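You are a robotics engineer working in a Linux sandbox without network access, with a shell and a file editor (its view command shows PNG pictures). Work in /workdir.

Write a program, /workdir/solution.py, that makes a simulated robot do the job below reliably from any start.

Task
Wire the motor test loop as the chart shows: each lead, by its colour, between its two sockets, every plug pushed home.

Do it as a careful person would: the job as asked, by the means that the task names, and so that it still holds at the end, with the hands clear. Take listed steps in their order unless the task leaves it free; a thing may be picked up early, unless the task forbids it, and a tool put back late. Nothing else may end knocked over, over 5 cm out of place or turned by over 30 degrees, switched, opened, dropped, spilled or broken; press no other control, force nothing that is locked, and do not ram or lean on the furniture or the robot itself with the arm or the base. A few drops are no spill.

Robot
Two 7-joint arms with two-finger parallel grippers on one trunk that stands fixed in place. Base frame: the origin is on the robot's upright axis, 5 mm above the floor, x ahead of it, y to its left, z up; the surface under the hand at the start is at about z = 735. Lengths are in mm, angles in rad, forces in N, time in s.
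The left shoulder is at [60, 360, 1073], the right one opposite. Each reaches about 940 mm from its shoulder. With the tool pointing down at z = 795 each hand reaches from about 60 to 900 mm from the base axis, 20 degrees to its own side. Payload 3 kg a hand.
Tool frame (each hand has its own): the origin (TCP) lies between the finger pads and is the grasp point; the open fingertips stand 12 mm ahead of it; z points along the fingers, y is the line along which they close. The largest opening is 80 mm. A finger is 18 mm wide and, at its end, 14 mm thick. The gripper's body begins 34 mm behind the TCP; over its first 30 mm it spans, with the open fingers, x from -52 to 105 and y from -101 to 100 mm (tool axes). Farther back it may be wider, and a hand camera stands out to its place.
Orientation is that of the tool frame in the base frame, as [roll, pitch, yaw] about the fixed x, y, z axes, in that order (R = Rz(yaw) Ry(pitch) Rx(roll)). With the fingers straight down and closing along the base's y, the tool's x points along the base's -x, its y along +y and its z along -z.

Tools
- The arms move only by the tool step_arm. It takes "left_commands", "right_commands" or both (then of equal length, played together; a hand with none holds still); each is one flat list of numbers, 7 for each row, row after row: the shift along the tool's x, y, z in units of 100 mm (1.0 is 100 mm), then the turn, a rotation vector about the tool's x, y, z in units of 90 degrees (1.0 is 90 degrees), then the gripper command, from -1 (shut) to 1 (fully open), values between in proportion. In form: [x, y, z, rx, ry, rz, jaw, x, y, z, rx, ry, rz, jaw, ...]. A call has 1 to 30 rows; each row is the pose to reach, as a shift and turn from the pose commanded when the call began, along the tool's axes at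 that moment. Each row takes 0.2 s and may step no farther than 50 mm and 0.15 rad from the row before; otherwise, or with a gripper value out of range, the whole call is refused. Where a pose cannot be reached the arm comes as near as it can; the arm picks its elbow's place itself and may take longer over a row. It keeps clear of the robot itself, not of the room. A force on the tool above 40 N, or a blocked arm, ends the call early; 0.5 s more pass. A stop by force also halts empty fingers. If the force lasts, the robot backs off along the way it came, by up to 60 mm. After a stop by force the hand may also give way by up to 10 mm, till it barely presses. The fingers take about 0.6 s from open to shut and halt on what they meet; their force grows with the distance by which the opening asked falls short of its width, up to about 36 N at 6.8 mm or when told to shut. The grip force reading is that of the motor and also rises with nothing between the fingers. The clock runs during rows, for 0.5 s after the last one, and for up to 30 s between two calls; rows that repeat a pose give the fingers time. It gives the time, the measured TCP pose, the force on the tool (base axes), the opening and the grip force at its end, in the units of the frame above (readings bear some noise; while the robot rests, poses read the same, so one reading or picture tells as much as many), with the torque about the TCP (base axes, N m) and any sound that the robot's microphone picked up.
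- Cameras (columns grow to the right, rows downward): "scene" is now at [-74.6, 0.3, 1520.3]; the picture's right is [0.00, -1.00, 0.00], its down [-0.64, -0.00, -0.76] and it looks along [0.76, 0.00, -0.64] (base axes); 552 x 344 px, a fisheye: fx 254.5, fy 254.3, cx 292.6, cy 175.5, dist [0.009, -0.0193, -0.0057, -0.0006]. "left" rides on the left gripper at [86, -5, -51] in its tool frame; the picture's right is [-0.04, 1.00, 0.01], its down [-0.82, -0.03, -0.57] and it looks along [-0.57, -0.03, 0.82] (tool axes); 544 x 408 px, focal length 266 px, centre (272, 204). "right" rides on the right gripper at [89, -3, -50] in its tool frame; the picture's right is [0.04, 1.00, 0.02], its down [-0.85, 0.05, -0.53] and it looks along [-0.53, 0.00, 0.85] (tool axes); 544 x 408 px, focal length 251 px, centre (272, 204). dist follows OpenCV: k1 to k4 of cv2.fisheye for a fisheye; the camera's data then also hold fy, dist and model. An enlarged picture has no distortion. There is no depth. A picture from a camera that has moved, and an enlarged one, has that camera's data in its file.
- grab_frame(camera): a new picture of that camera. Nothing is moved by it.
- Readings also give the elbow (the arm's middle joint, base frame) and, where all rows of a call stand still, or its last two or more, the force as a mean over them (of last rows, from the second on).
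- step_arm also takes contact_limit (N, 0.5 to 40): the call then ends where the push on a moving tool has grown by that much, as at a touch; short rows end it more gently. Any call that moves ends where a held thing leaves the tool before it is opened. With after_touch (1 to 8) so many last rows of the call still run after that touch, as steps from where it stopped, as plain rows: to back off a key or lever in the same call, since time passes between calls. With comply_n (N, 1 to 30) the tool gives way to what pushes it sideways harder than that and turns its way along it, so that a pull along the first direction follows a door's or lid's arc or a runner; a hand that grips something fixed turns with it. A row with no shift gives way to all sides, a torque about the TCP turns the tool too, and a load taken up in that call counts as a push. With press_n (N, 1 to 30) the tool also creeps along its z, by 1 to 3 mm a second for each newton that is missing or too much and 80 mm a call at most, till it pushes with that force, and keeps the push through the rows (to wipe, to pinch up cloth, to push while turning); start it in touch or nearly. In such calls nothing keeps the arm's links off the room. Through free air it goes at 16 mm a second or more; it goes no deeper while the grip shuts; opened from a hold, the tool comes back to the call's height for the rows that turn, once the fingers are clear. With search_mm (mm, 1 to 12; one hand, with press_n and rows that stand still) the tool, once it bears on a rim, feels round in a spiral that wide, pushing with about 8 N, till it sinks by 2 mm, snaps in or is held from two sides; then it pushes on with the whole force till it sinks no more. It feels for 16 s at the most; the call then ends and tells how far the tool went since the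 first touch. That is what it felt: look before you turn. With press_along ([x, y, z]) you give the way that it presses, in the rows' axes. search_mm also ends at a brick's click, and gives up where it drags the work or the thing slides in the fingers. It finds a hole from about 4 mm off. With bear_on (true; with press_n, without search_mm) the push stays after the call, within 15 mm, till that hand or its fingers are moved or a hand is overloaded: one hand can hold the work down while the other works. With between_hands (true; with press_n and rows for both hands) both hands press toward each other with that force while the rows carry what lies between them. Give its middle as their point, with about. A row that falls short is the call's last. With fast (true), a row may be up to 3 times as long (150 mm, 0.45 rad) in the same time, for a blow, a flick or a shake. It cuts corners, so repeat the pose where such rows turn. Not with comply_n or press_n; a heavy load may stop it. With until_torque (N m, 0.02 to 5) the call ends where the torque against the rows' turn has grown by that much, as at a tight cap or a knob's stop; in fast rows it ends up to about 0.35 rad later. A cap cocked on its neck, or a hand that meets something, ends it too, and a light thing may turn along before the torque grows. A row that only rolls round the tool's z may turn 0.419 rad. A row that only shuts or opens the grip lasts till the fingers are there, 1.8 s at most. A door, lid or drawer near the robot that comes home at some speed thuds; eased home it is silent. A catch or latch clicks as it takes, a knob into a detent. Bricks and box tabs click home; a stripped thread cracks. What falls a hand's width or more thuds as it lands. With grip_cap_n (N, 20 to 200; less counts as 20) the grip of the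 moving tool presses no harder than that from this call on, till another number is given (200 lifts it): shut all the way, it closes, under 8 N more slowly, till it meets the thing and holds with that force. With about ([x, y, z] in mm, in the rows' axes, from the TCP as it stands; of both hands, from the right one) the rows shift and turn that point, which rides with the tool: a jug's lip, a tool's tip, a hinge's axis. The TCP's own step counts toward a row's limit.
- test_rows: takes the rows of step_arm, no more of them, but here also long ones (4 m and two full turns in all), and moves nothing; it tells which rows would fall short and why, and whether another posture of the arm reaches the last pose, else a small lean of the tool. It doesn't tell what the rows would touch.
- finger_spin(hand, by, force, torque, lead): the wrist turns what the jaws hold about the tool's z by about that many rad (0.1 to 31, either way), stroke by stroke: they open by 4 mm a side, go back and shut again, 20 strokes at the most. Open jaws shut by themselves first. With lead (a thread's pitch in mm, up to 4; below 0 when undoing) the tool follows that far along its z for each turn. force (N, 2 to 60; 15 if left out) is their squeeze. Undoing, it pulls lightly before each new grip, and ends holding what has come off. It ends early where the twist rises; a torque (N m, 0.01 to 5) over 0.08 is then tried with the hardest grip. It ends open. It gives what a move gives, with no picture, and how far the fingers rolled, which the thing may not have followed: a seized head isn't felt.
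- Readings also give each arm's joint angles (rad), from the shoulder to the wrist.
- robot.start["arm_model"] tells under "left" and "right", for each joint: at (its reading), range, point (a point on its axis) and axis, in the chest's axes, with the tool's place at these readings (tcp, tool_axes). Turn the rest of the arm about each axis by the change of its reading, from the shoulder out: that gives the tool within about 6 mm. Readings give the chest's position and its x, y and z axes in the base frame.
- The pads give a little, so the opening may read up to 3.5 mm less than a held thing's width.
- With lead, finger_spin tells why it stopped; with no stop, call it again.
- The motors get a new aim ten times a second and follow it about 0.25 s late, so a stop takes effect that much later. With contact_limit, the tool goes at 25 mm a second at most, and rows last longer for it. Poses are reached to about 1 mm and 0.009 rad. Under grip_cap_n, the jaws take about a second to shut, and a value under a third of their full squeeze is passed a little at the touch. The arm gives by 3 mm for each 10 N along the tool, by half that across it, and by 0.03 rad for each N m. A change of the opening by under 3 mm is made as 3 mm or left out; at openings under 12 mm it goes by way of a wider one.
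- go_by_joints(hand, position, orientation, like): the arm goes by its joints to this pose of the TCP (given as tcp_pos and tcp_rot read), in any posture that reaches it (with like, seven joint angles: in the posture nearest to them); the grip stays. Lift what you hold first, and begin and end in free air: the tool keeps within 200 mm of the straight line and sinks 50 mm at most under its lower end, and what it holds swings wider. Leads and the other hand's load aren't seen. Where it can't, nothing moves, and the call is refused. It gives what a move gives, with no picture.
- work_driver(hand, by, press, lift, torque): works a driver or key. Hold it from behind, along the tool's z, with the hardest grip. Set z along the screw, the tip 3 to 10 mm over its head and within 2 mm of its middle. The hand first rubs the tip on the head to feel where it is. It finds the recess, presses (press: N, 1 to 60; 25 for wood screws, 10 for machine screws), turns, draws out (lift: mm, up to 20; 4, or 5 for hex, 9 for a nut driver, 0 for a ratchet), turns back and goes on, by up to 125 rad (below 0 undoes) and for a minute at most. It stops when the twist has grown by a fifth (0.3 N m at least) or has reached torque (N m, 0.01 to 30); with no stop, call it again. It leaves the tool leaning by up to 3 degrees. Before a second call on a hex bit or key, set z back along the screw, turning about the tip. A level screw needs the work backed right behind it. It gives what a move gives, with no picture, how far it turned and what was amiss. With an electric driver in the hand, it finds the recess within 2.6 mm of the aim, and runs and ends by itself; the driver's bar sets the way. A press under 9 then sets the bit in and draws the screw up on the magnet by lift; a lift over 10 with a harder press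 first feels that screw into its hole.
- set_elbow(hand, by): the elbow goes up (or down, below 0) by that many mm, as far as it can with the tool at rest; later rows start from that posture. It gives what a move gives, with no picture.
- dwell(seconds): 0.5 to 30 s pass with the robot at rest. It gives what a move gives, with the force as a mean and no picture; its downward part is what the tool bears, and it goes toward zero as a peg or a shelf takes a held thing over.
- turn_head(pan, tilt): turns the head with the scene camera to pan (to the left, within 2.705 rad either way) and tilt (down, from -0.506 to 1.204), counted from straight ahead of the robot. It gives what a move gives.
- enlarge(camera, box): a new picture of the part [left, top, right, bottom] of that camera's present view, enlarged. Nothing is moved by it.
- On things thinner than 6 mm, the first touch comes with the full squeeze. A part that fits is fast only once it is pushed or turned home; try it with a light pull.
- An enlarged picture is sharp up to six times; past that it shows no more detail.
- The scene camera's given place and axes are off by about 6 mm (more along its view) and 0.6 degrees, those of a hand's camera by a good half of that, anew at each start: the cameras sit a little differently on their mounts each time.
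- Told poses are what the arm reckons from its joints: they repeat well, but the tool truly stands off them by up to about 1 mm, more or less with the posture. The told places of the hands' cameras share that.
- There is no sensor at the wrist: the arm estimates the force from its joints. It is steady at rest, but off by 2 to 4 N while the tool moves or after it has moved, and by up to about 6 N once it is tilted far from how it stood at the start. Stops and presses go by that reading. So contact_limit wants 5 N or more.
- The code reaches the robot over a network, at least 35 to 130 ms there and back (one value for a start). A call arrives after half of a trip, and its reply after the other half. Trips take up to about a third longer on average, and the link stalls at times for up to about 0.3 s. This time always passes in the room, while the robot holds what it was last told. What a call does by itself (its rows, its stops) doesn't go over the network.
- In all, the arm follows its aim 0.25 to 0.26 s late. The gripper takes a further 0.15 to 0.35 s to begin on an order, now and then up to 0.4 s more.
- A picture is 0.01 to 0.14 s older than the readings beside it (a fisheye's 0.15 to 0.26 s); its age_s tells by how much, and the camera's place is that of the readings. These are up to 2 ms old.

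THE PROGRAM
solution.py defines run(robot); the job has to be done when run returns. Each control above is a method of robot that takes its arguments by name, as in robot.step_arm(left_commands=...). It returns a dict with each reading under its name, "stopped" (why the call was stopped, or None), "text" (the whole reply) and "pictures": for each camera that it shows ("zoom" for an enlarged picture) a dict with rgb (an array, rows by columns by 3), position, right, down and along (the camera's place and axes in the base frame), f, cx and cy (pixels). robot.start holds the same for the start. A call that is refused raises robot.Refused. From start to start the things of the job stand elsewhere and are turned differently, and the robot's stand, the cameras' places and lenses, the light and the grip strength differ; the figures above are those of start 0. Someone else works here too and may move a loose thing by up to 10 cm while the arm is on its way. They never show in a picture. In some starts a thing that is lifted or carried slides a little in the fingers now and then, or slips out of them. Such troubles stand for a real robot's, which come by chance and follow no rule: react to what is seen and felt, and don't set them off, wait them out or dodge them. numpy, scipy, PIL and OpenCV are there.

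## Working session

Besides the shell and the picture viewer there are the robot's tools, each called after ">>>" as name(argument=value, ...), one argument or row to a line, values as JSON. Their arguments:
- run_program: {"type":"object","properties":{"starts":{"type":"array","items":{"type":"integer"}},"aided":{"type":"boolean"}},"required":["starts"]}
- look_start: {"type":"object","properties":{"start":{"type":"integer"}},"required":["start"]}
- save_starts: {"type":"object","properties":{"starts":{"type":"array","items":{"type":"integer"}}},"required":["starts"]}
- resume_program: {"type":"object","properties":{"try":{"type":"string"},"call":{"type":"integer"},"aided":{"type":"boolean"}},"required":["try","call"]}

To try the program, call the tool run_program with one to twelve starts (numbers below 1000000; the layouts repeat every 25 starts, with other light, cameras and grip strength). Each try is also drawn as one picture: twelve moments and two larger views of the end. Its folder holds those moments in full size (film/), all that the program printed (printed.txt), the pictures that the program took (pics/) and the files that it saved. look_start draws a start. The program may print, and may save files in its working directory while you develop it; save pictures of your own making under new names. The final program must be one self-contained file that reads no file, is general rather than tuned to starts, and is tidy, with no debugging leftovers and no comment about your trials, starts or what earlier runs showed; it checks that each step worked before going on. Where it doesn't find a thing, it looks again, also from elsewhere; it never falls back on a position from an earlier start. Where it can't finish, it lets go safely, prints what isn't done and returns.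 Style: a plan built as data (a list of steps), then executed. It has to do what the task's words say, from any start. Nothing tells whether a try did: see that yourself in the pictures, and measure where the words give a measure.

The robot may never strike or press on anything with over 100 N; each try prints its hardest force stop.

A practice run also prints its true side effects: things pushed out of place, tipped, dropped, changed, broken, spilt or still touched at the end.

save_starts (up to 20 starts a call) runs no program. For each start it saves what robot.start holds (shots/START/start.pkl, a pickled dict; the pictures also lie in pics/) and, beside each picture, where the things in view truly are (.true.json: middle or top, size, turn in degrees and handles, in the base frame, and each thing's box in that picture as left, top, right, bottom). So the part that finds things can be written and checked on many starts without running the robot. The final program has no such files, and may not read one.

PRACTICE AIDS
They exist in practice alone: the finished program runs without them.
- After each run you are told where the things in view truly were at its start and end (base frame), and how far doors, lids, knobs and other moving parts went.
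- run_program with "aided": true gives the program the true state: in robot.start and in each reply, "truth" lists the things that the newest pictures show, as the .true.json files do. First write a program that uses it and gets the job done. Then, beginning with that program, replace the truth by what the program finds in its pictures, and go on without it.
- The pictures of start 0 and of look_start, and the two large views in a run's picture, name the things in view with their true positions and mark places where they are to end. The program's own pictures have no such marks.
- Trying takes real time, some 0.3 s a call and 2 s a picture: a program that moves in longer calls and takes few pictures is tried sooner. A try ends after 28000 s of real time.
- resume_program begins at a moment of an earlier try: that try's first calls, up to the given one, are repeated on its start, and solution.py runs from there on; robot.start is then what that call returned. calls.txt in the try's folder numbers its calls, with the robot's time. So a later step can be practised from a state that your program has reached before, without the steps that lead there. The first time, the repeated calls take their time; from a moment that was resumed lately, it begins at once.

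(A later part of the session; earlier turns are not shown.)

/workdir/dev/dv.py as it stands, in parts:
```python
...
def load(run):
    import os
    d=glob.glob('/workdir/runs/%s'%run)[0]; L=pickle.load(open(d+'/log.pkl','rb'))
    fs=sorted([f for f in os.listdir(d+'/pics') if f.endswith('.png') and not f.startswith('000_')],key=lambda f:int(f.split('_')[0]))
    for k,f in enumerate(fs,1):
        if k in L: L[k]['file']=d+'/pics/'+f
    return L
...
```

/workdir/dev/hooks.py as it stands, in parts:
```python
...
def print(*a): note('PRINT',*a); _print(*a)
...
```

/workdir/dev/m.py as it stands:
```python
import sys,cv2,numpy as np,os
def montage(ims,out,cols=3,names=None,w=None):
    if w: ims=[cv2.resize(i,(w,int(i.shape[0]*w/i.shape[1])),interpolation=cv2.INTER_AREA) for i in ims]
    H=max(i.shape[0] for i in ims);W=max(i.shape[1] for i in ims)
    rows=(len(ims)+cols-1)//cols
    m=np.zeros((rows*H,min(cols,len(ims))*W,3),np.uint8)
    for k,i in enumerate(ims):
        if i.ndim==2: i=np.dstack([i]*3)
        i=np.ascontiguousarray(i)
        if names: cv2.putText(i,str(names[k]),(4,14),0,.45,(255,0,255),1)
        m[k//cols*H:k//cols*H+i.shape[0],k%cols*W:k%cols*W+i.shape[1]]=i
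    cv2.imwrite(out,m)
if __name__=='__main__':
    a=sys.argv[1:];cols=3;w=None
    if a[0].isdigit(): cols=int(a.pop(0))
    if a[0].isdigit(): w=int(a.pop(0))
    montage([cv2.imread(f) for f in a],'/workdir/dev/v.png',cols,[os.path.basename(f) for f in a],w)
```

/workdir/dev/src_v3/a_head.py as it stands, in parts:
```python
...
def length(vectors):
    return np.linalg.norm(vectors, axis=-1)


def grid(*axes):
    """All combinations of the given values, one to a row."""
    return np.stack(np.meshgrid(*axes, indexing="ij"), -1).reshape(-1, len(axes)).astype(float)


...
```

View /workdir/dev/v.png

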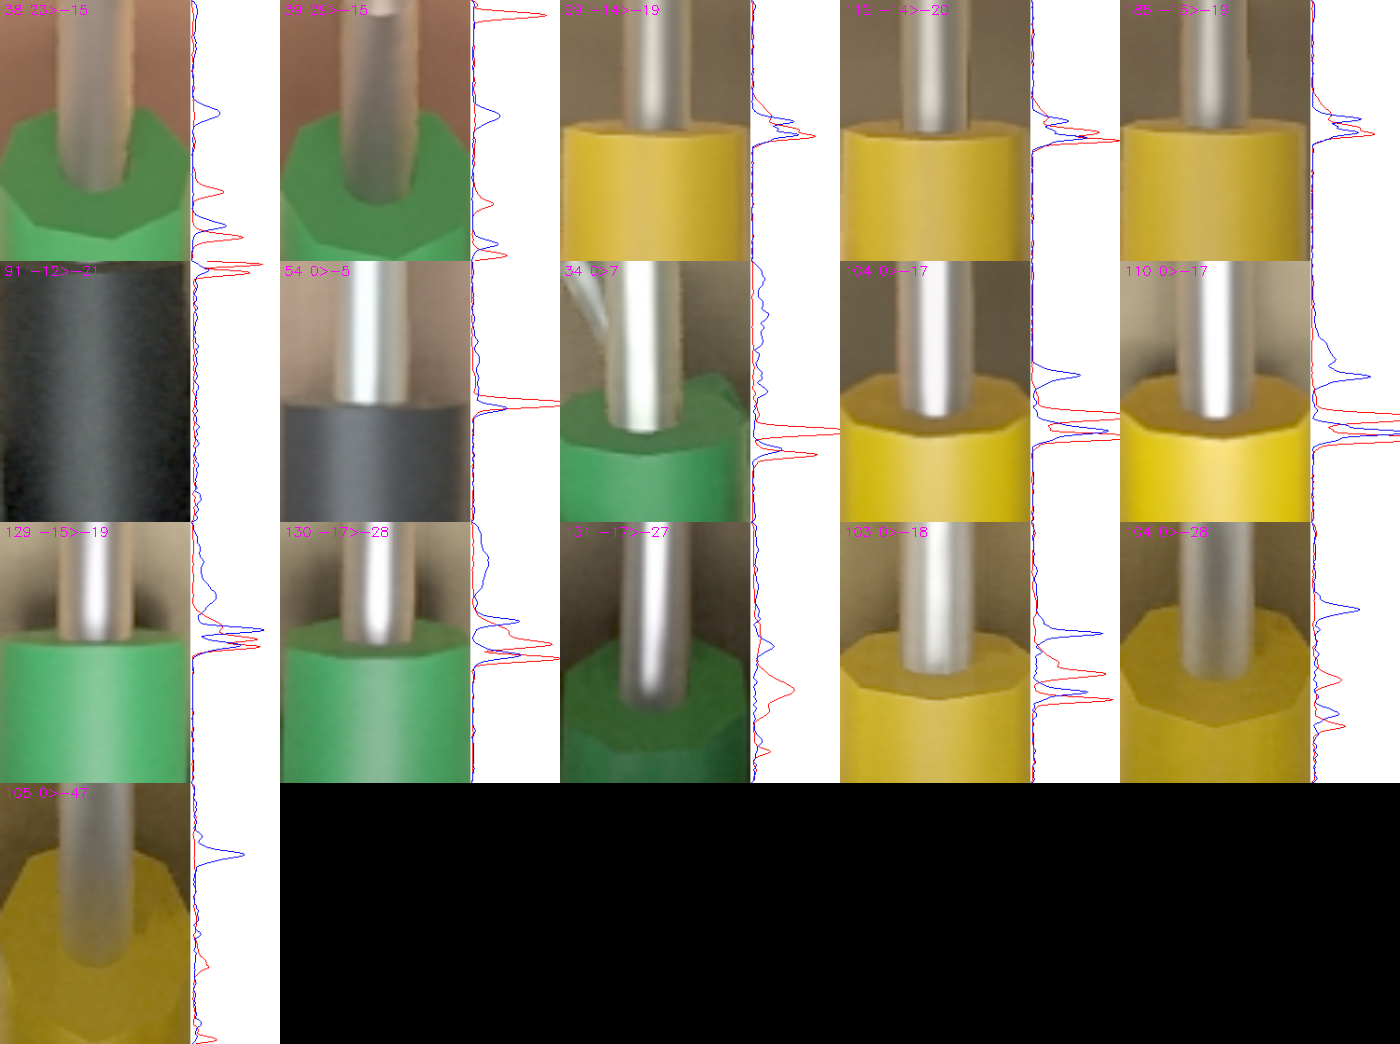

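```bash
cd /workdir && wc -l src/*.py && cat src/a_head.py src/b_view.py
```

```text
   96 src/a_head.py
  233 src/b_view.py
  296 src/c_map.py
  273 src/d_arm.py
  371 src/e_plan.py
  600 src/f_job.py
 1869 total
"""Wire the motor test loop: every lead goes between the two sockets that the chart gives its colour.

Lengths are in mm and angles in rad, in the robot's base frame unless said otherwise.
"""
import heapq
import itertools
import re
from dataclasses import dataclass, field, replace

import cv2
import numpy as np
from scipy import ndimage, optimize, sparse
from scipy.sparse import csgraph
from scipy.spatial.transform import Rotation

UP = np.array([0.0, 0.0, 1.0])
COLOURS = ("red", "yellow", "green", "blue", "black")
BLACK, TABLE, OTHER, UNSEEN = 4, 5, 6, 7  # labels of a map; up to BLACK they are indices of COLOURS

# A plug, measured along its axis from the barrel's front face.
PIN, BARREL, CONE = 14.0, 28.0, 8.0
PLUG_RADIUS, PIN_RADIUS, CORD_RADIUS = 5.5, 1.9, 2.0
RIM_DEPTH = 4.1  # of the barrel below its axis, just beside the pin

# The boxes, whose front faces carry a black and a red socket each.
BOXES = 5
SOCKET_RADIUS, SOCKET_HEIGHT = 10.6, 33.5
BOX_WIDTH, BOX_DEPTH, BOX_HEIGHT, BOX_FITTING_HEIGHT = 102.0, 66.0, 76.0, 116.0
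ROUGH_TABLE_Z = 740.0  # only aims the first pictures


class Setback(Exception):
    """A step did not work."""


@dataclass
class Plug:
    colour: str
    front: np.ndarray  # middle of the barrel's front face
    heading: float  # the way that the pin points
    score: float = 0.0

    def behind(self, distance):
        return self.front - distance * along(self.heading)


def along(heading):
    """Level unit vector(s) for heading(s) about the upright axis."""
    heading = np.asarray(heading, float)
    return np.stack([np.cos(heading), np.sin(heading), np.zeros_like(heading)], -1)


def across(heading):
    """Level unit vector(s) to the left of the heading(s)."""
    return along(np.asarray(heading) + np.pi / 2)


def heading_of(vector):
    return np.arctan2(vector[..., 1], vector[..., 0])


def wrap(angle):
    return (angle + np.pi) % (2 * np.pi) - np.pi


def length(vectors):
    return np.linalg.norm(vectors, axis=-1)


def grid(*axes):
    """All combinations of the given values, one to a row."""
    return np.stack(np.meshgrid(*axes, indexing="ij"), -1).reshape(-1, len(axes)).astype(float)


def blur(image, sigma):
    return cv2.GaussianBlur(np.asarray(image, np.float32), (0, 0), sigma)


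def disc(radius):
    reach = np.arange(-int(radius), int(radius) + 1)
    return (np.hypot(*np.meshgrid(reach, reach)) <= radius).astype(np.uint8)


def grow(mask, radius):
    return cv2.dilate(mask.astype(np.uint8), disc(radius)) > 0


def shrink(mask, radius):
    return cv2.erode(mask.astype(np.uint8), disc(radius)) > 0


def pick_pixels(image, pixels):
    """Values of a one-channel image at (column, row) positions."""
    return ndimage.map_coordinates(image, [pixels[..., 1], pixels[..., 0]], order=1, mode="nearest")


# ---------------------------------------------------------------- pictures

class View:
    """A pinhole picture; shift and turn, in the camera's axes, correct its told place."""

    def __init__(self, picture, shift=(0, 0, 0), turn=(0, 0, 0)):
        axes = np.column_stack([picture[name] for name in ("right", "down", "along")])
        self.picture = picture
        self.rgb = np.asarray(picture["rgb"], np.float32)
        self.logs = np.log(self.rgb + 12)
        self.origin = np.asarray(picture["position"], float) + axes @ np.asarray(shift, float)
        self.axes = axes @ Rotation.from_rotvec(turn).as_matrix()
        self.focal = picture["f"]
        self.centre = np.array([picture["cx"], picture["cy"]]) - 0.5
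        self.size = np.array(self.rgb.shape[1::-1])

    def project(self, points):
        local = (np.asarray(points) - self.origin) @ self.axes
        return self.centre + self.focal * local[..., :2] / np.maximum(local[..., 2:], 1.0)

    def shows(self, points, margin=1):
        pixels = self.project(points)
        return ((pixels >= margin) & (pixels <= self.size - 1 - margin)).all(-1)

    def pixels_per_mm(self, point):
        return self.focal / ((point - self.origin) @ self.axes[:, 2])

    def rays(self, pixels):
        flat = (np.asarray(pixels) - self.centre) / self.focal
        rays = flat @ self.axes[:, :2].T + self.axes[:, 2]
        return rays / length(rays)[..., None]

    def on_plane(self, pixels, point, normal=UP):
        rays = self.rays(pixels)
        return self.origin + rays * ((point - self.origin) @ normal / (rays @ normal))[..., None]

    def resample(self, points):
        """The picture's colours at a two-dimensional array of points."""
        pixels = np.clip(self.project(points), -9, 9999).astype(np.float32)
        return cv2.remap(self.rgb, pixels, None, cv2.INTER_LINEAR, borderMode=cv2.BORDER_REPLICATE)


def meet(origins, points):
    """The point nearest to the sight lines from origins through points, and the widest miss."""
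    rays = np.subtract(points, origins)
    rays /= length(rays)[:, None]
    squash = np.eye(3) - rays[:, :, None] * rays[:, None, :]
    point = np.linalg.solve(squash.sum(0), np.einsum("nij,nj->i", squash, origins))
    return point, length(np.einsum("nij,nj->ni", squash, point - np.asarray(origins))).max()


def spot_contrast(image, radius):
    """How much round spots stand out from what lies to their left, to their right and above."""
    smooth = blur(image, 0.4 * radius)
    gap = int(round(1.7 * radius))
    around = [np.roll(smooth, shift, axis) for shift, axis in ((gap, 1), (-gap, 1), (gap, 0))]
    return smooth - np.max(around, axis=0)


def find_terminals(view, near, radius, pitches, gap):
    """Pixels of a level row of five pairs of a black and a red spot, from the left; else None.

    The row lies about as high and as far off as the point near. pitches bounds the step from
    pair to pair, and gap is the share of that step between the two spots of a pair.
    """
    size = radius * view.pixels_per_mm(near)
    red = spot_contrast(view.logs[..., 0] - view.logs[..., 1], size)
    dark = spot_contrast(-view.logs.max(-1), size)
    spots = []
    for contrast in (dark, red):
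        rows, columns = np.nonzero((contrast == ndimage.maximum_filter(contrast, int(3 * size)))
                                   & (contrast > 0.08))
        best = np.argsort(-contrast[rows, columns])[:150]
        pixels = np.column_stack([columns, rows])[best].astype(float)
        if len(pixels) < BOXES:
            return None
        spots.append((pixels, view.on_plane(pixels, near), contrast[rows, columns][best]))
    best_score, best_row = 0.0, None
    for first, last in itertools.permutations(spots[1][1][:60], 2):
        step = (last - first) / (BOXES - 1)
        pitch = length(step)
        if not pitches[0] < pitch < pitches[1] or step[1] > -0.75 * pitch:
            continue
        row, score, hits = np.zeros((2 * BOXES, 2)), 0.0, 0
        for side, (pixels, points, strength) in enumerate(spots):
            wanted = view.project(first + np.outer(np.arange(BOXES) - gap * (1 - side), step))
            misses = length(wanted[:, None] - pixels)
            nearest, hit = misses.argmin(1), misses.min(1) < 0.8 * size
            row[side::2] = np.where(hit[:, None], pixels[nearest], wanted)
            score += np.minimum(strength[nearest], 0.6)[hit].sum()
            hits += hit.sum()
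        if hits >= 2 * BOXES - 1 and score > best_score:
            best_score, best_row = score, row
    return best_row


def colour_misfits(view, pixels):
    """How far the tint at some pixels is from that of each of the COLOURS."""
    tints = np.array([[1.1, -0.1], [0.15, -1.2], [-0.7, -0.55], [-0.45, 0.6], [0.0, 0.0]])
    red, green, blue = (np.median(pick_pixels(view.logs[..., channel], pixels)) for channel in range(3))
    return length([red - green, blue - green] - tints)


def read_wiring(view, terminals):
    """For each colour, the two terminals of the chart from which its line hangs; else None."""
    spacing = length(terminals[1::2] - terminals[::2]).mean()
    ink = blur(view.logs.min(-1), 0.6)
    slants = grid(np.linspace(-0.5, 0.5, 41), [1.0])
    cost = np.zeros((len(terminals), len(COLOURS)))
    for number, terminal in enumerate(terminals):
        tracks = terminal + slants[:, None] * spacing * np.linspace(0.45, 1.2, 12)[:, None]
        cost[number] = colour_misfits(view, tracks[pick_pixels(ink, tracks[:, 5:]).mean(1).argmin()])
    colour_of = optimize.linear_sum_assignment(np.repeat(cost, 2, axis=1))[1] // 2
    if (colour_of != cost.argmin(1)).sum() > 1:
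        return None
    return {colour: np.flatnonzero(colour_of == i).tolist() for i, colour in enumerate(COLOURS)}


def find_socket(view, guess, heading, is_red, reach):
    """The middle of a socket's disc within reach of guess, by its light rim; else None.

    The sight line to it is exact; its distance is rough.
    """
    angles = np.arange(28) * np.pi / 14
    spokes = np.outer(np.cos(angles), across(heading)) + np.outer(np.sin(angles), UP)
    warmth = view.logs[..., 0] - view.logs[..., 1]
    scale = view.pixels_per_mm(guess)
    centre = guess
    for step, count, stretch in ((1.0, reach, 0.05), (0.3, 5, 0.012), (0.08, 5, 0.004)):
        offsets = grid(*[np.arange(-count, count + 1) * step] * 2, [0])
        tries = view.origin + (centre + offsets - view.origin) * (1 + stretch * np.arange(-3, 4))[:, None, None]
        tries = tries.reshape(-1, 1, 3)
        light = blur(view.logs[..., 1], max(0.6, 0.4 * step * scale))
        gap = max(0.7 * step, 0.8 / scale)
        outside, inside = (pick_pixels(light, view.project(tries + spokes * (SOCKET_RADIUS + side * gap)))
                           for side in (1, -1))
        red = pick_pixels(warmth, view.project(tries + spokes[::4] * 7)).mean(1) > 0.55
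        scores = np.tanh((outside - inside) / 0.4).mean(1) * (red == is_red)
        centre = tries[scores.argmax(), 0]
    whole = view.shows(centre + spokes * (SOCKET_RADIUS + 1)).all()
    return centre if whole and scores.max() > 0.6 else None


# Points on half of a plug's outline: ahead of the barrel's front, aside, and the outward direction.
NOSE_OUTLINE = np.array([(-6, 5.3, 0, 1), (-4.5, 5.3, 0, 1), (-3, 5.3, 0, 1), (-1.5, 5.3, 0, 1), (0, 4.3, 1, 0),
                         (0, 3.2, 1, 0), (5, 2, 0, 1), (11, 2, 0, 1), (PIN, 0.5, 1, 0)])
TAIL_OUTLINE = np.array([(-13, 5.3, 0, 1), (-17, 5.3, 0, 1), (-21, 5.3, 0, 1), (-23.5, 5.3, 0, 1), (-25.5, 5.3, 0, 1),
                         (-27, 4.6, -1, 0), (-29.5, 3.4, 0, 1), (-32, 3.1, 0, 1), (-38, 2, 0, 1)])


def fit_plug(view, colour, front, heading, outline, reach):
    """The barrel's front of a level plug of this colour, within reach of front along its axis; else None."""
    axes = np.array([along(heading), across(heading)])
    outline = np.vstack([outline, outline * [1, -1, 1, -1]])
    edges, outward = outline[:, :2] @ axes, outline[:, 2:] @ axes
    sights = front + edges - view.origin
    bulge = np.sqrt(PLUG_RADIUS ** 2 - outline[:, 1] ** 2) * (outline[:, 0] <= 0) * np.abs(sights @ axes[0] / sights[:, 2])
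    edges += np.outer(bulge * outline[:, 2], axes[0])
    tries = front + grid(np.arange(-reach, reach, 0.25), np.arange(-3, 3, 0.25)) @ axes
    outside, inside = (view.project(tries[:, None] + edges + side * 0.45 * outward) for side in (1, -1))
    channels = np.moveaxis(blur(np.sqrt(view.rgb), 1.0), -1, 0)
    contrast = length(np.stack([pick_pixels(c, outside) - pick_pixels(c, inside) for c in channels], -1))
    scores = np.sqrt(np.minimum(contrast / 6, 1)).mean(1)
    front = tries[scores.argmax()]
    misfits = colour_misfits(view, view.project(front + grid(outline[:4, 0], [-3.5, -1.5, 1.5, 3.5]) @ axes))
    return front if scores.max() > 0.45 and COLOURS[misfits.argmin()] == colour else None


def plug_pitch(view, front, heading):
    """How far a plug seen from above points upward, and a better place for its front.

    The more it points at the camera, the broader the barrel's face shows around the foot of the pin.
    """
    steps, squashes = np.arange(-6, 8, 0.05), np.arange(0, 0.8, 0.005)

    def edges(lanes):
        points = front + (grid(steps, lanes) @ [along(heading), across(heading)]).reshape(len(steps), -1, 3)
        return length(ndimage.gaussian_filter1d(np.sqrt(view.resample(points)), 3, axis=0, order=1)).mean(1)

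    middles = steps[edges(np.linspace(-0.8, 0.8, 9)).argmax()] + PIN_RADIUS * squashes
    rim = edges(np.outer([-1, 1], np.linspace(2.5, 3.3, 6)).ravel())
    best = np.prod([np.interp(middles + way * RIM_DEPTH * squashes, steps, rim) for way in (-1, 1)], axis=0).argmax()
    sight = view.origin - front
    slant = np.arctan2(sight @ along(heading) - middles[best], sight[2])
    return np.arcsin(squashes[best] * np.cos(slant)) - slant, front + middles[best] * along(heading)


def finger_shift(view, position, rotation, opening):
    """The shift of a hand's camera, in its own axes, that puts the pads where they are seen."""
    dark, light = [], []
    for side in (-1, 1):
        for z in np.linspace(-3.5, 8.5, 12):
            dark.append([8.8, side * (opening / 2 + 8.45), z])
            light.append([8.8, side * (opening / 2 + 10.45), z])
        for y in side * (opening / 2 + np.linspace(1, 7, 6)):
            dark += [[8.8, y, 8.7], [-8.8, y, -4.0]]
            light += [[8.8, y, 11.2], [-8.8, y, -6.8]]
    edges = position + np.add(dark, light) / 2 @ rotation.T
    outward = np.subtract(light, dark) / 2 @ rotation.T
    brightness = view.logs.mean(-1)
    shift = np.zeros(3)
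    for step, count in ((1.0, 12), (0.4, 4), (0.1, 6)):
        smooth = blur(brightness, max(0.8, 0.4 * step * view.pixels_per_mm(position)))
        shifts = shift + grid(*[np.arange(-count, count + 1) * step] * 3)
        moved = edges - (shifts @ view.axes.T)[:, None]
        gap = outward * max(step, 0.25)
        rise = pick_pixels(smooth, view.project(moved + gap)) - pick_pixels(smooth, view.project(moved - gap))
        scores = np.tanh(rise).mean(1)
        shift = shifts[scores.argmax()]
    return shift if scores.max() > 0.3 else None


def cord_on_finger(view, colour, place):
    """Whether a cord hangs over a finger's pad. place maps points, with y outward from the pad, to the base frame.

    A coloured cord shows against the finger, a black one as a band of the right width that leaves it.
    """
    def silhouette(*ranges):
        corners = np.round(view.project(place(grid(*ranges)))).astype(np.int32)
        return cv2.fillConvexPoly(np.zeros(view.rgb.shape[:2], np.uint8), cv2.convexHull(corners), 1) > 0

    pad, finger = silhouette([-8, 8], [1, 8], [-4, 8.5]), silhouette([-8, 8], [1, 11], [-5, 8.5])
    scale, logs = view.pixels_per_mm(place(np.zeros(3))), blur(view.logs, 1.0)
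    if not pad.any():
        return False
    if colour != "black":
        return (np.ptp(logs[finger] - np.median(logs[finger], axis=0), axis=-1) > 0.45).mean() > 0.1
    dark = (logs.max(-1) < np.median(logs[pad]) + 0.4) & ~grow(finger, 2.5 * scale)
    band = shrink(dark, 0.7 * CORD_RADIUS * scale) & ~grow(shrink(dark, 2 * CORD_RADIUS * scale), 8 * scale)
    parts = ndimage.label(band)[0]
    return np.isin(parts, parts[band & grow(finger, 6 * scale)]).sum() > 20 * scale ** 2
```

```bash
cd /workdir && cat dev/t24.py dev/t25.py dev/t26.py dev/ed.py dev/build.sh; ls /tmp/strips.pkl
```

```text
exec(open('/workdir/dev/dv.py').read())
import os
out=[]
for d in sorted(glob.glob('/workdir/runs/03[12369]*'))+sorted(glob.glob('/workdir/runs/0[4-9]*')):
    r=os.path.basename(d)
    try: L=load(r); b=bench_of(L)
    except Exception: continue
    for k,p in L.items():
        if isinstance(k,int) and 'pose' in p and (p['ctx']=='suit_grip' or p['ctx']=='plug_in'==L[k-1]['ctx']):
            pos,ax=p['pose']; o=min([o for o in p['truth'] or [] if 'plug' in o['name']],key=lambda o:length(o['centre']-pos-ax@[4,0,13]),default=None)
            if not o or length(o['centre']-pos)>22: continue
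            h=heading_of(ax[:,1])+np.pi/2; v=View(pic(L,k),p['shift']); del p['rgb']
            f=np.array(o['centre'])+10.5*along(h); c=o['name'].split()[0]
            seen=fit_plug(v,c,f,h,NOSE_OUTLINE,7.5)
            if seen is None: print('none',r,k,c,o['tilt']); continue
            steps=np.arange(-6,8,0.05); lanes=np.arange(-5,5.01,0.2)
            strip=v.resample(seen+(grid(steps,lanes)@[along(h),across(h)]).reshape(len(steps),-1,3))
            out.append(dict(r=r,k=k,c=c,pitch=o['tilt']-90,strip=strip,sight=((v.origin-seen)@along(h),(v.origin-seen)[2]),old=np.degrees(plug_pitch(v,seen,h)[0])))
pickle.dump(out,open('/tmp/strips.pkl','wb')); print(len(out))
exec(open('/workdir/dev/dv.py').read())
A=pickle.load(open('/tmp/strips.pkl','rb')); steps=np.arange(-6,8,0.1); LN=np.arange(-5,5.01,0.2)
def est(d,R=5.1,eps=.3,wide=4.1,pw=0,f=np.sqrt):
    k=((np.abs(LN)<1.3)|((np.abs(LN)>2.3)&(np.abs(LN)<wide)))&(np.arange(len(LN))%2==1); lanes=LN[k]
    S=f(d['strip'][::2,k]).astype(float); S=S-S.mean(0); C=np.concatenate([0*S[:1],S.cumsum(0)]); n=len(S)
    mid,sq=grid(np.arange(-2.5,3.5,.1),np.arange(0,.9,.015)).T[:,:,None]
    rim=np.sqrt(R**2-lanes**2); far=np.where(np.abs(lanes)>PIN_RADIUS,rim,-np.sqrt(np.abs(PIN_RADIUS**2-lanes**2)))
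    a,b=[np.clip(np.round((mid+sq*e+6)/.1+.5),1,n-1).astype(int) for e in(-rim,far)]; j=np.arange(len(lanes))
    ex=(C[a,j]**2).sum(-1)/a+((C[b,j]-C[a,j])**2).sum(-1)/np.maximum(b-a,1)+(C[b,j]**2).sum(-1)/(n-b)
    rss=((S**2).sum((0,2))-ex)/n+eps
    i=(np.log(rss) if pw==0 else rss**pw).sum(1).argmin(); m,s=mid[i,0],sq[i,0]; sl=np.arctan2(d['sight'][0]-m,d['sight'][1])
    return np.degrees(np.arcsin(min(s*np.cos(sl),1))-sl),np.degrees(sl)
T=np.array([d['pitch'] for d in A]); vis=np.array([d['pitch']>-np.degrees(np.arctan2(*d['sight'])) for d in A])
for k in eval(sys.argv[1]):
    P=np.array([est(d,**k) for d in A]); e=P[:,0]-T; m=np.median(e[vis]); bad=(np.abs(e-m)>4)&vis; ok=vis&~bad
    print(k,'bad',bad.sum(),'mean %.1f sd %.1f'%(e[ok].mean(),e[ok].std()),[(A[i]['r'][1:3]+'_'+A[i]['r'][9:],A[i]['k'],A[i]['c'][:3],int(T[i]),int(e[i])) for i in np.flatnonzero(bad)][:6],'hidden',P[~vis].sum(1).round().astype(int).tolist())
exec(open('/workdir/dev/dv.py').read())
A=pickle.load(open('/tmp/strips.pkl','rb')); lanes=np.abs(np.arange(-5,5.01,0.2)); ims=[];nm=[]
for d in A:
    if d['pitch']>-np.degrees(np.arctan2(*d['sight'])) and abs(d['old']-d['pitch'])>4.5:
        E=length(ndimage.gaussian_filter1d(np.sqrt(d['strip']),3,axis=0,order=1)); im=np.full((280,300,3),255,np.uint8); im[:,:204]=cv2.resize((d['strip']/255)**.6*255,(204,280))[...,::-1]
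        for e,c in((E[:,lanes<.85].mean(1),(0,0,255)),(E[:,(lanes>2.45)&(lanes<3.35)].mean(1),(255,0,0))): cv2.polylines(im,[np.c_[205+e*130,np.arange(280)].astype(np.int32)],False,c)
        ims.append(np.ascontiguousarray(im[::-1])); nm.append('%d %d>%d'%(d['k'],d['pitch'],d['old']))
montage(ims,'/workdir/dev/v.png',5,nm,280)
def edit(f,*pairs):
    p='/workdir/'+f; s=open(p).read()
    for a,b in zip(pairs[::2],pairs[1::2]):
        if isinstance(a,tuple):
            i=s.index(a[0]); j=s.index(a[1],i) if a[1] else len(s); s=s[:i]+b+s[j:]
        else:
            assert s.count(a)==1,(s.count(a),a); s=s.replace(a,b)
    open(p,'w').write(s)
#!/bin/bash
cd /workdir; if [ "$1" = final ]; then cat src/*.py > solution.py; else cat src/*.py dev/hooks.py "$@" > solution.py; fi; python3 -m py_compile solution.py && wc -l solution.py
/tmp/strips.pkl
```

```bash
cd /workdir && cat > dev/t25.py <<'E'
exec(open('/workdir/dev/dv.py').read())
A=pickle.load(open('/tmp/strips.pkl','rb')); steps=np.arange(-6,8,0.05); LN=np.abs(np.arange(-5,5.01,0.2))
def est(d,w=1,near=0,free=0,sm=3,smin=0.0):
    E=length(ndimage.gaussian_filter1d(np.sqrt(d['strip']),sm,axis=0,order=1))
    pin,rim=E[:,LN<.85].mean(1),E[:,(LN>2.45)&(LN<3.35)].mean(1)
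    m,s=grid(np.arange(-3,4,.05),np.arange(smin,.9,.005)).T
    sc=np.interp(m-1.9*s,steps,pin)**w*np.interp(m-4.1*s,steps,rim)*np.interp(m+4.1*s,steps,rim)*np.interp(m-5.2*s,steps,pin)**near
    if free: sc=sc/(np.interp(m,steps,rim)+free)
    i=sc.argmax(); m,s=m[i],s[i]; sl=np.arctan2(d['sight'][0]-m,d['sight'][1])
    return np.degrees(np.arcsin(min(s*np.cos(sl),1))-sl),np.degrees(sl)
T=np.array([d['pitch'] for d in A]); vis=np.array([d['pitch']>-np.degrees(np.arctan2(*d['sight'])) for d in A])
print([round(d['old']) for d,v in zip(A,vis) if not v], T[~vis].round())
for k in eval(sys.argv[1]):
    P=np.array([est(d,**k) for d in A]); e=P[:,0]-T; m=np.median(e[vis]); bad=(np.abs(e-m)>4)&vis; ok=vis&~bad
    print(k,'bad',bad.sum(),'mean %.1f sd %.1f'%(e[ok].mean(),e[ok].std()),[(A[i]['k'],A[i]['c'][:3],int(T[i]),int(e[i])) for i in np.flatnonzero(bad)][:8],'hidden',P[~vis].sum(1).round().astype(int).tolist())
E
python3 dev/t25.py "[{},dict(w=2),dict(near=1),dict(near=.5),dict(near=1,free=.05),dict(near=1,free=.2),dict(free=.05),dict(free=.2),dict(near=.5,free=.1)]"
```

```text
[0, -21, -23, -21, -20, -6, -6, -6, -5, -2, -17, -5] [  0 -28 -39 -24 -26 -23 -23  -8 -23 -14 -18  -9]
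{} bad 25 mean 0.1 sd 1.0 [(96, 'yel', 0, -20), (45, 'gre', -3, -16), (52, 'gre', 0, -19), (59, 'blu', 0, -18), (66, 'blu', -1, -17), (37, 'gre', -7, -11), (90, 'yel', 1, -15), (37, 'gre', -7, -13)] hidden [0, 0, 0, 0, 0, 0, 0, 0, 0, 0, 0, 0]
{'w': 2} bad 14 mean 0.0 sd 1.0 [(39, 'gre', 29, 4), (113, 'blu', 0, -5), (99, 'yel', -14, -5), (112, 'yel', -14, -6), (185, 'yel', -15, -4), (91, 'bla', -12, 28), (33, 'bla', 0, -5), (64, 'bla', 0, -4)] hidden [0, 0, 0, 0, 0, 0, 0, 0, 0, 0, 0, 0]
{'near': 1} bad 41 mean -0.2 sd 0.9 [(96, 'yel', 0, -20), (45, 'gre', -3, -15), (52, 'gre', 0, -18), (59, 'blu', 0, -18), (26, 'gre', 0, -5), (62, 'red', 0, -4), (37, 'gre', -7, -10), (90, 'yel', 1, -15)] hidden [0, 0, 0, 0, 0, 0, 0, 0, 0, 0, 0, 0]
{'near': 0.5} bad 30 mean -0.1 sd 0.9 [(96, 'yel', 0, -20), (45, 'gre', -3, -15), (52, 'gre', 0, -18), (59, 'blu', 0, -18), (26, 'gre', 0, -5), (62, 'red', 0, -4), (37, 'gre', -7, -10), (90, 'yel', 1, -15)] hidden [0, 0, 0, 0, 0, 0, 0, 0, 0, 0, 0, 0]
{'near': 1, 'free': 0.05} bad 14 mean -0.2 sd 0.9 [(26, 'gre', 0, -5), (62, 'red', 0, -4), (113, 'blu', 0, -5), (91, 'bla', -12, 28), (100, 'bla', 7, -26), (33, 'bla', 0, -5), (45, 'bla', 0, -17), (60, 'bla', 0, -20)] hidden [0, 0, 0, 0, 0, 0, 0, 0, 0, 0, 0, 0]
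{'near': 1, 'free': 0.2} bad 17 mean -0.2 sd 0.9 [(26, 'gre', 0, -5), (62, 'red', 0, -4), (113, 'blu', 0, -5), (56, 'gre', 0, -7), (34, 'gre', 0, -7), (91, 'bla', -12, 28), (100, 'bla', 7, -26), (33, 'bla', 0, -5)] hidden [0, 0, 0, 0, 0, 0, 0, 0, 0, 0, 0, 0]
{'free': 0.05} bad 4 mean 0.1 sd 1.0 [(91, 'bla', -12, 41), (131, 'gre', -17, -10), (105, 'yel', 0, -6), (107, 'yel', 24, 7)] hidden [0, 0, 0, 0, 0, 0, 0, 0, 0, 0, 0, 0]
{'free': 0.2} bad 7 mean 0.1 sd 1.0 [(91, 'bla', -12, 41), (33, 'bla', 0, -5), (64, 'bla', 0, -4), (54, 'bla', 0, -5), (131, 'gre', -17, -10), (105, 'yel', 0, -22), (107, 'yel', 24, 7)] hidden [0, 0, 0, 0, 0, 0, 0, 0, 0, 0, 0, 0]
{'near': 0.5, 'free': 0.1} bad 9 mean -0.1 sd 0.9 [(62, 'red', 0, -4), (113, 'blu', 0, -5), (91, 'bla', -12, 28), (33, 'bla', 0, -5), (64, 'bla', 0, -4), (54, 'bla', 0, -5), (131, 'gre', -17, -12), (105, 'yel', 0, -22)] hidden [0, 0, 0, 0, 0, 0, 0, 0, 0, 0, 0, 0]
```

```bash
cd /workdir && cat src/f_job.py | head -330
```

```text
# ---------------------------------------------------------------- the job

LOOK_OPENING, LOOK_TILT = 60.0, np.radians(40)
SIDE_FORCE, REST_FORCE, TOUCH_FORCE, SNAG_FORCE, ENTRY_FORCE, PULL_FORCE = 2, 4, 6, 9, 10, 18
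PUSHES = ((26, 0.0), (28, 0.035), (28, -0.07), (30, 0.035))  # the force, and how far the hand leans meanwhile
# Where the pin is aimed, to the left of the hole and above it; the plug is looked at anew before each group.
AIMS = (((0, 0), (0, -2.2), (0, 2.2)), ((0, 0), (2, 0), (-2, 0)), ((0, -4.4), (0, 4.4)))
CAUGHT_DEPTH, GUIDED_DEPTH = 2.2, 6.0  # of a pin that has found its hole, and of one that only needs pushing
LARGEST_GAP = 3.0  # that a picture may show between a box and a plug that has snapped in
FACE_HIDDEN_TILT = np.radians(48.6)  # a held plug that is level only beyond this tilt hides its face from the camera
MOST_TRANSFERS = 45


@dataclass(frozen=True)
class Hold:
    """A plug as it was taken from the table."""
    arm: Arm
    colour: str
    front: np.ndarray  # of the barrel, in the tool's axes
    tilt: float  # of the hand


def sits_within(tilt, level_tilt, down, up):
    """Whether a held plug is level at most so many degrees beyond tilt, and short of the least usual one."""
    return PLUG_TILTS[0] - np.radians(up) < level_tilt < min(tilt + np.radians(down), FACE_HIDDEN_TILT)


class Job:
    """The robot, what it has found out, and the steps that it can take."""

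    def __init__(self, robot):
        self.robot = robot
        self.head = Head(robot)
        self.arms = [Arm(robot, "left"), Arm(robot, "right")]
        self.bench = None
        self.skyline = None
        self.sighting = None  # the picture in which the boxes were found, and the sockets' pixels
        self.leads = []
        self.sockets_for = {}  # arm -> the sockets' places as that arm reckons them
        self.transfers_left = MOST_TRANSFERS

    @property
    def inward(self):
        return along(self.bench.heading)

    @property
    def seated(self):
        return {socket: seat for lead in self.leads for socket, seat in lead.seated.items()}

    @property
    def unconnected(self):
        done = [lead.colour for lead in self.leads if lead.is_connected]
        return [colour for colour in COLOURS if colour not in done]

    def facing_boxes(self, arm, position, tilt):
        return Pose(position, arm.wrist_heading(self.bench.heading, position), tilt)

    def park(self, but=None):
        table_z = self.bench.table_z if self.bench else ROUGH_TABLE_Z
        for arm in self.arms:
            if arm is not but:
                arm.park(table_z + CLEAR_HEIGHT)

    # Finding things

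    def find_boxes(self):
        for pan, tilt in ((0.04, 0.68), (0.15, 0.62), (-0.1, 0.72), (0.45, 0.68), (-0.4, 0.68)):
            self.head.aim(pan, tilt)
            near = 800 * along(pan) + (ROUGH_TABLE_Z + SOCKET_HEIGHT) * UP
            view = self.head.look(near, 2.6)
            pixels = find_terminals(view, near, SOCKET_RADIUS, (112, 152), 0.365)
            if pixels is not None:
                self.bench = Bench(view.on_plane(pixels, near))
                self.sighting = view.picture, pixels
                return
        raise Setback("the row of boxes is not to be seen")

    def read_chart(self):
        for aside, zoom in ((0, 3.6), (100, 5), (-100, 5), (0, 5), (280, 3.6), (-280, 3.6)):
            near = self.bench.world([280, aside, 170])
            view = self.head.look(near, zoom)
            terminals = find_terminals(view, near, 7.0, (62, 104), 0.42)
            wiring = terminals is not None and read_wiring(view, terminals)
            if wiring:
                self.leads = [Lead(colour, sockets) for colour, sockets in wiring.items()]
                return
        raise Setback("the chart cannot be read")

    def sweep_stops(self, arm, back, height):
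        """Poses along the row, from the arm's own end, each with the boxes to either side of it."""
        middles = self.bench.local(self.bench.sockets)[:, 1].reshape(BOXES, 2).mean(1)
        stops = np.r_[middles[0] + 45, (middles[1:] + middles[:-1]) / 2, middles[-1] - 45]
        for stop, aside in list(enumerate(stops))[::arm.side]:
            pose = self.facing_boxes(arm, self.bench.world([-back, aside, height]), LOOK_TILT)
            if arm.strain(pose.position, pose.heading, pose.tilt) < 1:
                yield pose, [box for box in (stop - 1, stop)[::arm.side] if 0 <= box < BOXES]

    def sight_sockets(self, arm, back, height):
        """The sockets that one hand's camera can place from two sides, by their numbers."""
        guesses = self.bench.sockets
        sights = [[] for _ in guesses]
        offset, shifts = np.zeros(3), []
        for pose, boxes in self.sweep_stops(arm, back, height):
            if not arm.try_move(pose, opening=40):
                break
            if len(shifts) < 2 and arm.calibrate_camera():
                shifts.append(arm.camera_shift)
            for box in boxes:
                view = arm.look(guesses[2 * box:2 * box + 2].mean(0) + offset, 2)
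                for number in (2 * box, 2 * box + 1):
                    seen = find_socket(view, guesses[number] + offset, self.bench.heading, number % 2, 42)
                    if seen is not None:
                        sights[number].append((view.picture, view.project(seen)))
                        offset = (seen - guesses[number]) * 0.7
        self.park()
        if not shifts:
            raise Setback(f"the {arm.name} camera does not make out its fingers")
        arm.camera_shift = np.mean(shifts, axis=0)
        found = {}
        for number, pairs in enumerate(sights):
            views = [(View(picture, arm.camera_shift), pixel) for picture, pixel in pairs]
            if len(views) > 1:
                point, miss = meet([v.origin for v, _ in views], [v.origin + v.rays(pixel) for v, pixel in views])
                if miss < 2.5:
                    found[number] = point
        return found

    def measure_sockets(self):
        found = {arm: {} for arm in self.arms}
        for back, height in ((115, 75), (135, 90), (95, 70), (150, 80)):
            for arm in self.arms:
                found[arm] = {**self.sight_sockets(arm, back, height), **found[arm]}
            places = [[own[n] for own in found.values() if n in own] for n in range(2 * BOXES)]
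            if all(places):
                self.bench = Bench([np.mean(place, axis=0) for place in places])
                self.head.register(*self.sighting, self.bench.sockets)
                for arm, own in found.items():
                    self.sockets_for[arm] = [own.get(n, shared) for n, shared in enumerate(self.bench.sockets)]
                return
        raise Setback("not all sockets can be measured")

    def survey(self, arm=None):
        """Map the table with the scene camera, or one side of it with that arm's camera."""
        self.park()
        bench, hulls = self.bench, self.seated_hulls()
        if arm is None:
            views = [self.head.look(bench.world([-130, aside, 0]), 5.2) for aside in (60, -230, 360)]
        else:
            middle = bench.world([-140, 55 + arm.side * 190, 0])
            arm.move(self.facing_boxes(arm, middle + 350 * UP, np.radians(35)), opening=80)
            views = [arm.look(middle + aside * bench.axes[1], 2) for aside in (0, -220, 220)]
            hulls += [arm.to_base(finger) for finger in finger_hulls(arm.opening)]
            self.park()
        corners = bench.world(grid([-420, 75], [-460, 580], [0]))
        if bench.outline is None:
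            bench.outline = TableMap(bench, views, corners, 1.0, 3.5).table_outline()
        table = TableMap(bench, views, corners, 1.0, 3.5, hulls)
        self.skyline = Skyline(bench, table, self.seated)
        return table

    def feel_table(self):
        """Better the table's height: each hand touches the freest spot on its side."""
        survey, bench, rises = self.survey(), self.bench, []
        free = survey.distances_to(survey.labels != TABLE)
        for arm in self.arms:
            spots = bench.world(grid(np.arange(-250, -80, 10), arm.side * np.arange(0, 330, 10), [FINGER_TIP]))
            spot = spots[survey.at(free, spots).argmax()]
            pose = Pose(spot, arm.wrist_heading(bench.heading + np.pi, spot), 0.0)
            rises.append(self.touch_down(arm, pose, 15, 8))
            self.park()
        if np.ptp(rises) > 3:
            rises = [min(rises)]
        bench.origin = bench.origin + np.mean(rises) * UP

    def seated_hulls(self):
        plug = grid([-BARREL - CONE, 0], [-7, 7], [-7, 7]) @ self.bench.axes
        return [self.bench.sockets[socket] + plug for socket in self.seated]

    def reach(self, arm, pose, opening):
        """Take an empty hand to a pose, over the top of everything unless the straight way is free."""
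        over = max(self.bench.table_z + CLEAR_HEIGHT, pose.position[2])
        detour = [arm.aim.at_z(max(over, arm.aim.position[2])), pose.at_z(over)]
        arm.move(*([] if arm.passes(self.skyline, [arm.aim, pose], opening) else detour), pose, opening=opening)

    def look_pose(self, grasp):
        """A pose above a grasp from which the hand's camera has it in the middle of the picture."""
        arm = grasp.arm
        sight = arm.camera_place + 165 * arm.camera_axes[:, 2]
        pose = replace(grasp.pose, position=grasp.point - grasp.pose.axes @ sight)
        while not arm.passes(self.skyline, [pose, grasp.pose.at_z(pose.position[2])], LOOK_OPENING):
            pose = pose.shifted(12 * UP)
        return pose

    def look_closely(self, grasp):
        arm = grasp.arm
        self.reach(arm, self.look_pose(grasp), LOOK_OPENING)
        hulls = [arm.to_base(finger) for finger in finger_hulls(arm.opening)] + self.seated_hulls()
        corners = grasp.point + grid([-110, 110], [-110, 110], [0])
        return TableMap(self.bench, [arm.look(grasp.point, 1.7)], corners, 0.5, grasp.point[2] - self.bench.table_z, hulls)

    # Handling a lead

    def seat_next_plug(self):
        """Bring one more plug home; leads that cannot be taken as they lie are laid out first."""
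        while self.transfers_left > 0:
            self.transfers_left -= 1
            transfer = self.choose_transfer()
            lead, arm = transfer.planner.lead, transfer.grasp.arm
            arm.sounds.clear()
            lead.tries += 1
            try:
                transfer = self.confirm(transfer)
                self.carry_out(transfer)
            except Setback as setback:
                print(f"{lead.colour} lead: {setback}; trying again")
                lead.setbacks.append(transfer.grasp)
                self.give_up(transfer)
            if transfer.socket not in lead.seated:
                self.shake_off(arm, lead.colour)
            if arm.last_heard("pop"):
                for seat in self.seated.values():
                    seat.is_doubted = True
                self.inspect()
            elif transfer.socket in lead.seated:
                self.check_seat(lead, transfer.socket)
            if transfer.socket in lead.seated:
                for lead in self.leads:
                    lead.tries = 0
                return
        raise Setback("the leads have been moved often enough")

    def choose_transfer(self):
        for onlooker in (None, *self.arms):
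            survey = self.survey(onlooker)
            offers = [Planner(survey, self.skyline, self.arms, lead).offers() for lead in self.leads if lead.open_sockets]
            transfer = self.first_in_reach(t for _, t in heapq.merge(*offers, key=lambda offer: offer[0]) if t)
            if transfer:
                return transfer
        raise Setback("no lead can be taken as it lies")

    def first_in_reach(self, transfers):
        for transfer in itertools.islice(transfers, 25):
            grasp = transfer.grasp
            stroke = [] if transfer.socket is None else [transfer.way[-1].shifted(STANDOFF * self.inward - 15 * UP)]
            if grasp.arm.can_follow([self.look_pose(grasp), grasp.pose, *transfer.way, *stroke]):
                return transfer
        return None

    def confirm(self, transfer):
        """Look from the hand and fit the transfer to what lies there now."""
        if transfer.grasp.is_rake:
            return transfer
        for _ in range(3):
            planned = transfer.grasp
            transfer = self.first_in_reach(transfer.planner.revised(transfer, self.look_closely(planned)))
            if transfer is None:
                raise Setback("seen from close by, it cannot be taken there")
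            if length(transfer.grasp.point - planned.point) < 36:
                return transfer
        raise Setback("it does not lie where it was seen")

    def carry_out(self, transfer):
        grasp, arm, way = transfer.grasp, transfer.grasp.arm, transfer.way
        rise = self.touch_down(arm, grasp.pose, grasp.opening, 3)
        if rise > (3.0 if grasp.on_barrel else 2.0):
            raise Setback("a finger came down on something")
        for lead in self.leads:
            lead.moved_last = lead is transfer.planner.lead
        if grasp.is_rake:
            self.rake(arm, way[0].shifted(rise * UP))
            return
        arm.set_opening(0)
        self.check_hold(grasp)
        if transfer.socket is None:
            self.draw_out(grasp, *way[:2])
            arm.move(*way[2:-1], step=14)
            self.lay_down(arm, way[-1])
        else:
            hold = self.suit_grip(grasp, transfer.planner.lead.colour, min(rise, 1))
            self.draw_out(grasp, *way[:2])
            arm.move(*way[2:], step=14)
            self.check_hold(grasp)
            self.plug_in(hold, transfer.planner.lead, transfer.socket)

    def suit_grip(self, grasp, colour, rise):
        """Take a plug anew, at a tilt that suits it, as long as it is seen to lie propped up by a cord."""
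        arm = grasp.arm
        front = grasp.point + rise * UP + GRIP_BEHIND * along(grasp.pose.heading)
        for tries_left in (3, 2, 1, 0):
            hold = Hold(arm, colour, arm.to_tool(front) * [1, 0, 1], arm.tilt)
            sighting = tries_left and self.sight_plug(hold)
            if not sighting or sits_within(grasp.pose.tilt, sighting[1], 11, 9):
                break
            tilt = np.clip(arm.tilt + PLUG_TILTS.mean() - sighting[1], 0, PLUG_TILTS[1])
            pose = arm.aim.leaned(tilt - arm.aim.tilt, grasp.point)
            pose = pose.at_z(arm.aim.position[2] + finger_drop(tilt) - finger_drop(arm.aim.tilt))
            if abs(tilt - arm.tilt) < 0.05 or not self.has_room(arm, pose):
                break
            arm.set_opening(16)
            arm.try_move(pose, contact_limit=SNAG_FORCE)
            arm.set_opening(0)
            self.check_hold(grasp)
        return hold

    def touch_down(self, arm, pose, opening, doubt):
        """Feel for the table with the fingers, slowly within doubt of pose; gives how much higher it is."""
        z = np.clip(arm.aim.position[2] - self.bench.table_z, CARRY_HEIGHT, CLEAR_HEIGHT) + self.bench.table_z
        self.reach(arm, pose.at_z(z), opening)
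        arm.move(pose.at_z(self.bench.table_z + CARRY_HEIGHT), step=30)
        arm.move(pose.shifted(14 * UP), step=4)
        arm.take_measured_as_aim()
        arm.try_move(pose.shifted(doubt * UP), step=2, contact_limit=TOUCH_FORCE)
        arm.try_move(pose.shifted(-(doubt + 1) * UP), step=0.8, contact_limit=TOUCH_FORCE)
        return arm.position[2] - pose.position[2]

    def draw_out(self, grasp, above, goal):
        """Lift the lead and take it to goal; it is put back if it holds the hand back twice."""
        arm = grasp.arm
        for _ in range(2):
            lifted = arm.aim.at_z(max(above.position[2], arm.position[2]))
            arrived = arm.try_move(lifted, goal, step=25, contact_limit=SNAG_FORCE)
            self.check_hold(grasp)
            if arrived:
                return
        arm.try_move(grasp.pose.at_z(min(above.position[2], arm.position[2])), step=14)
        self.lay_down(arm, grasp.pose)
        raise Setback("it is caught on something")

    @staticmethod
    def check_hold(grasp):
```

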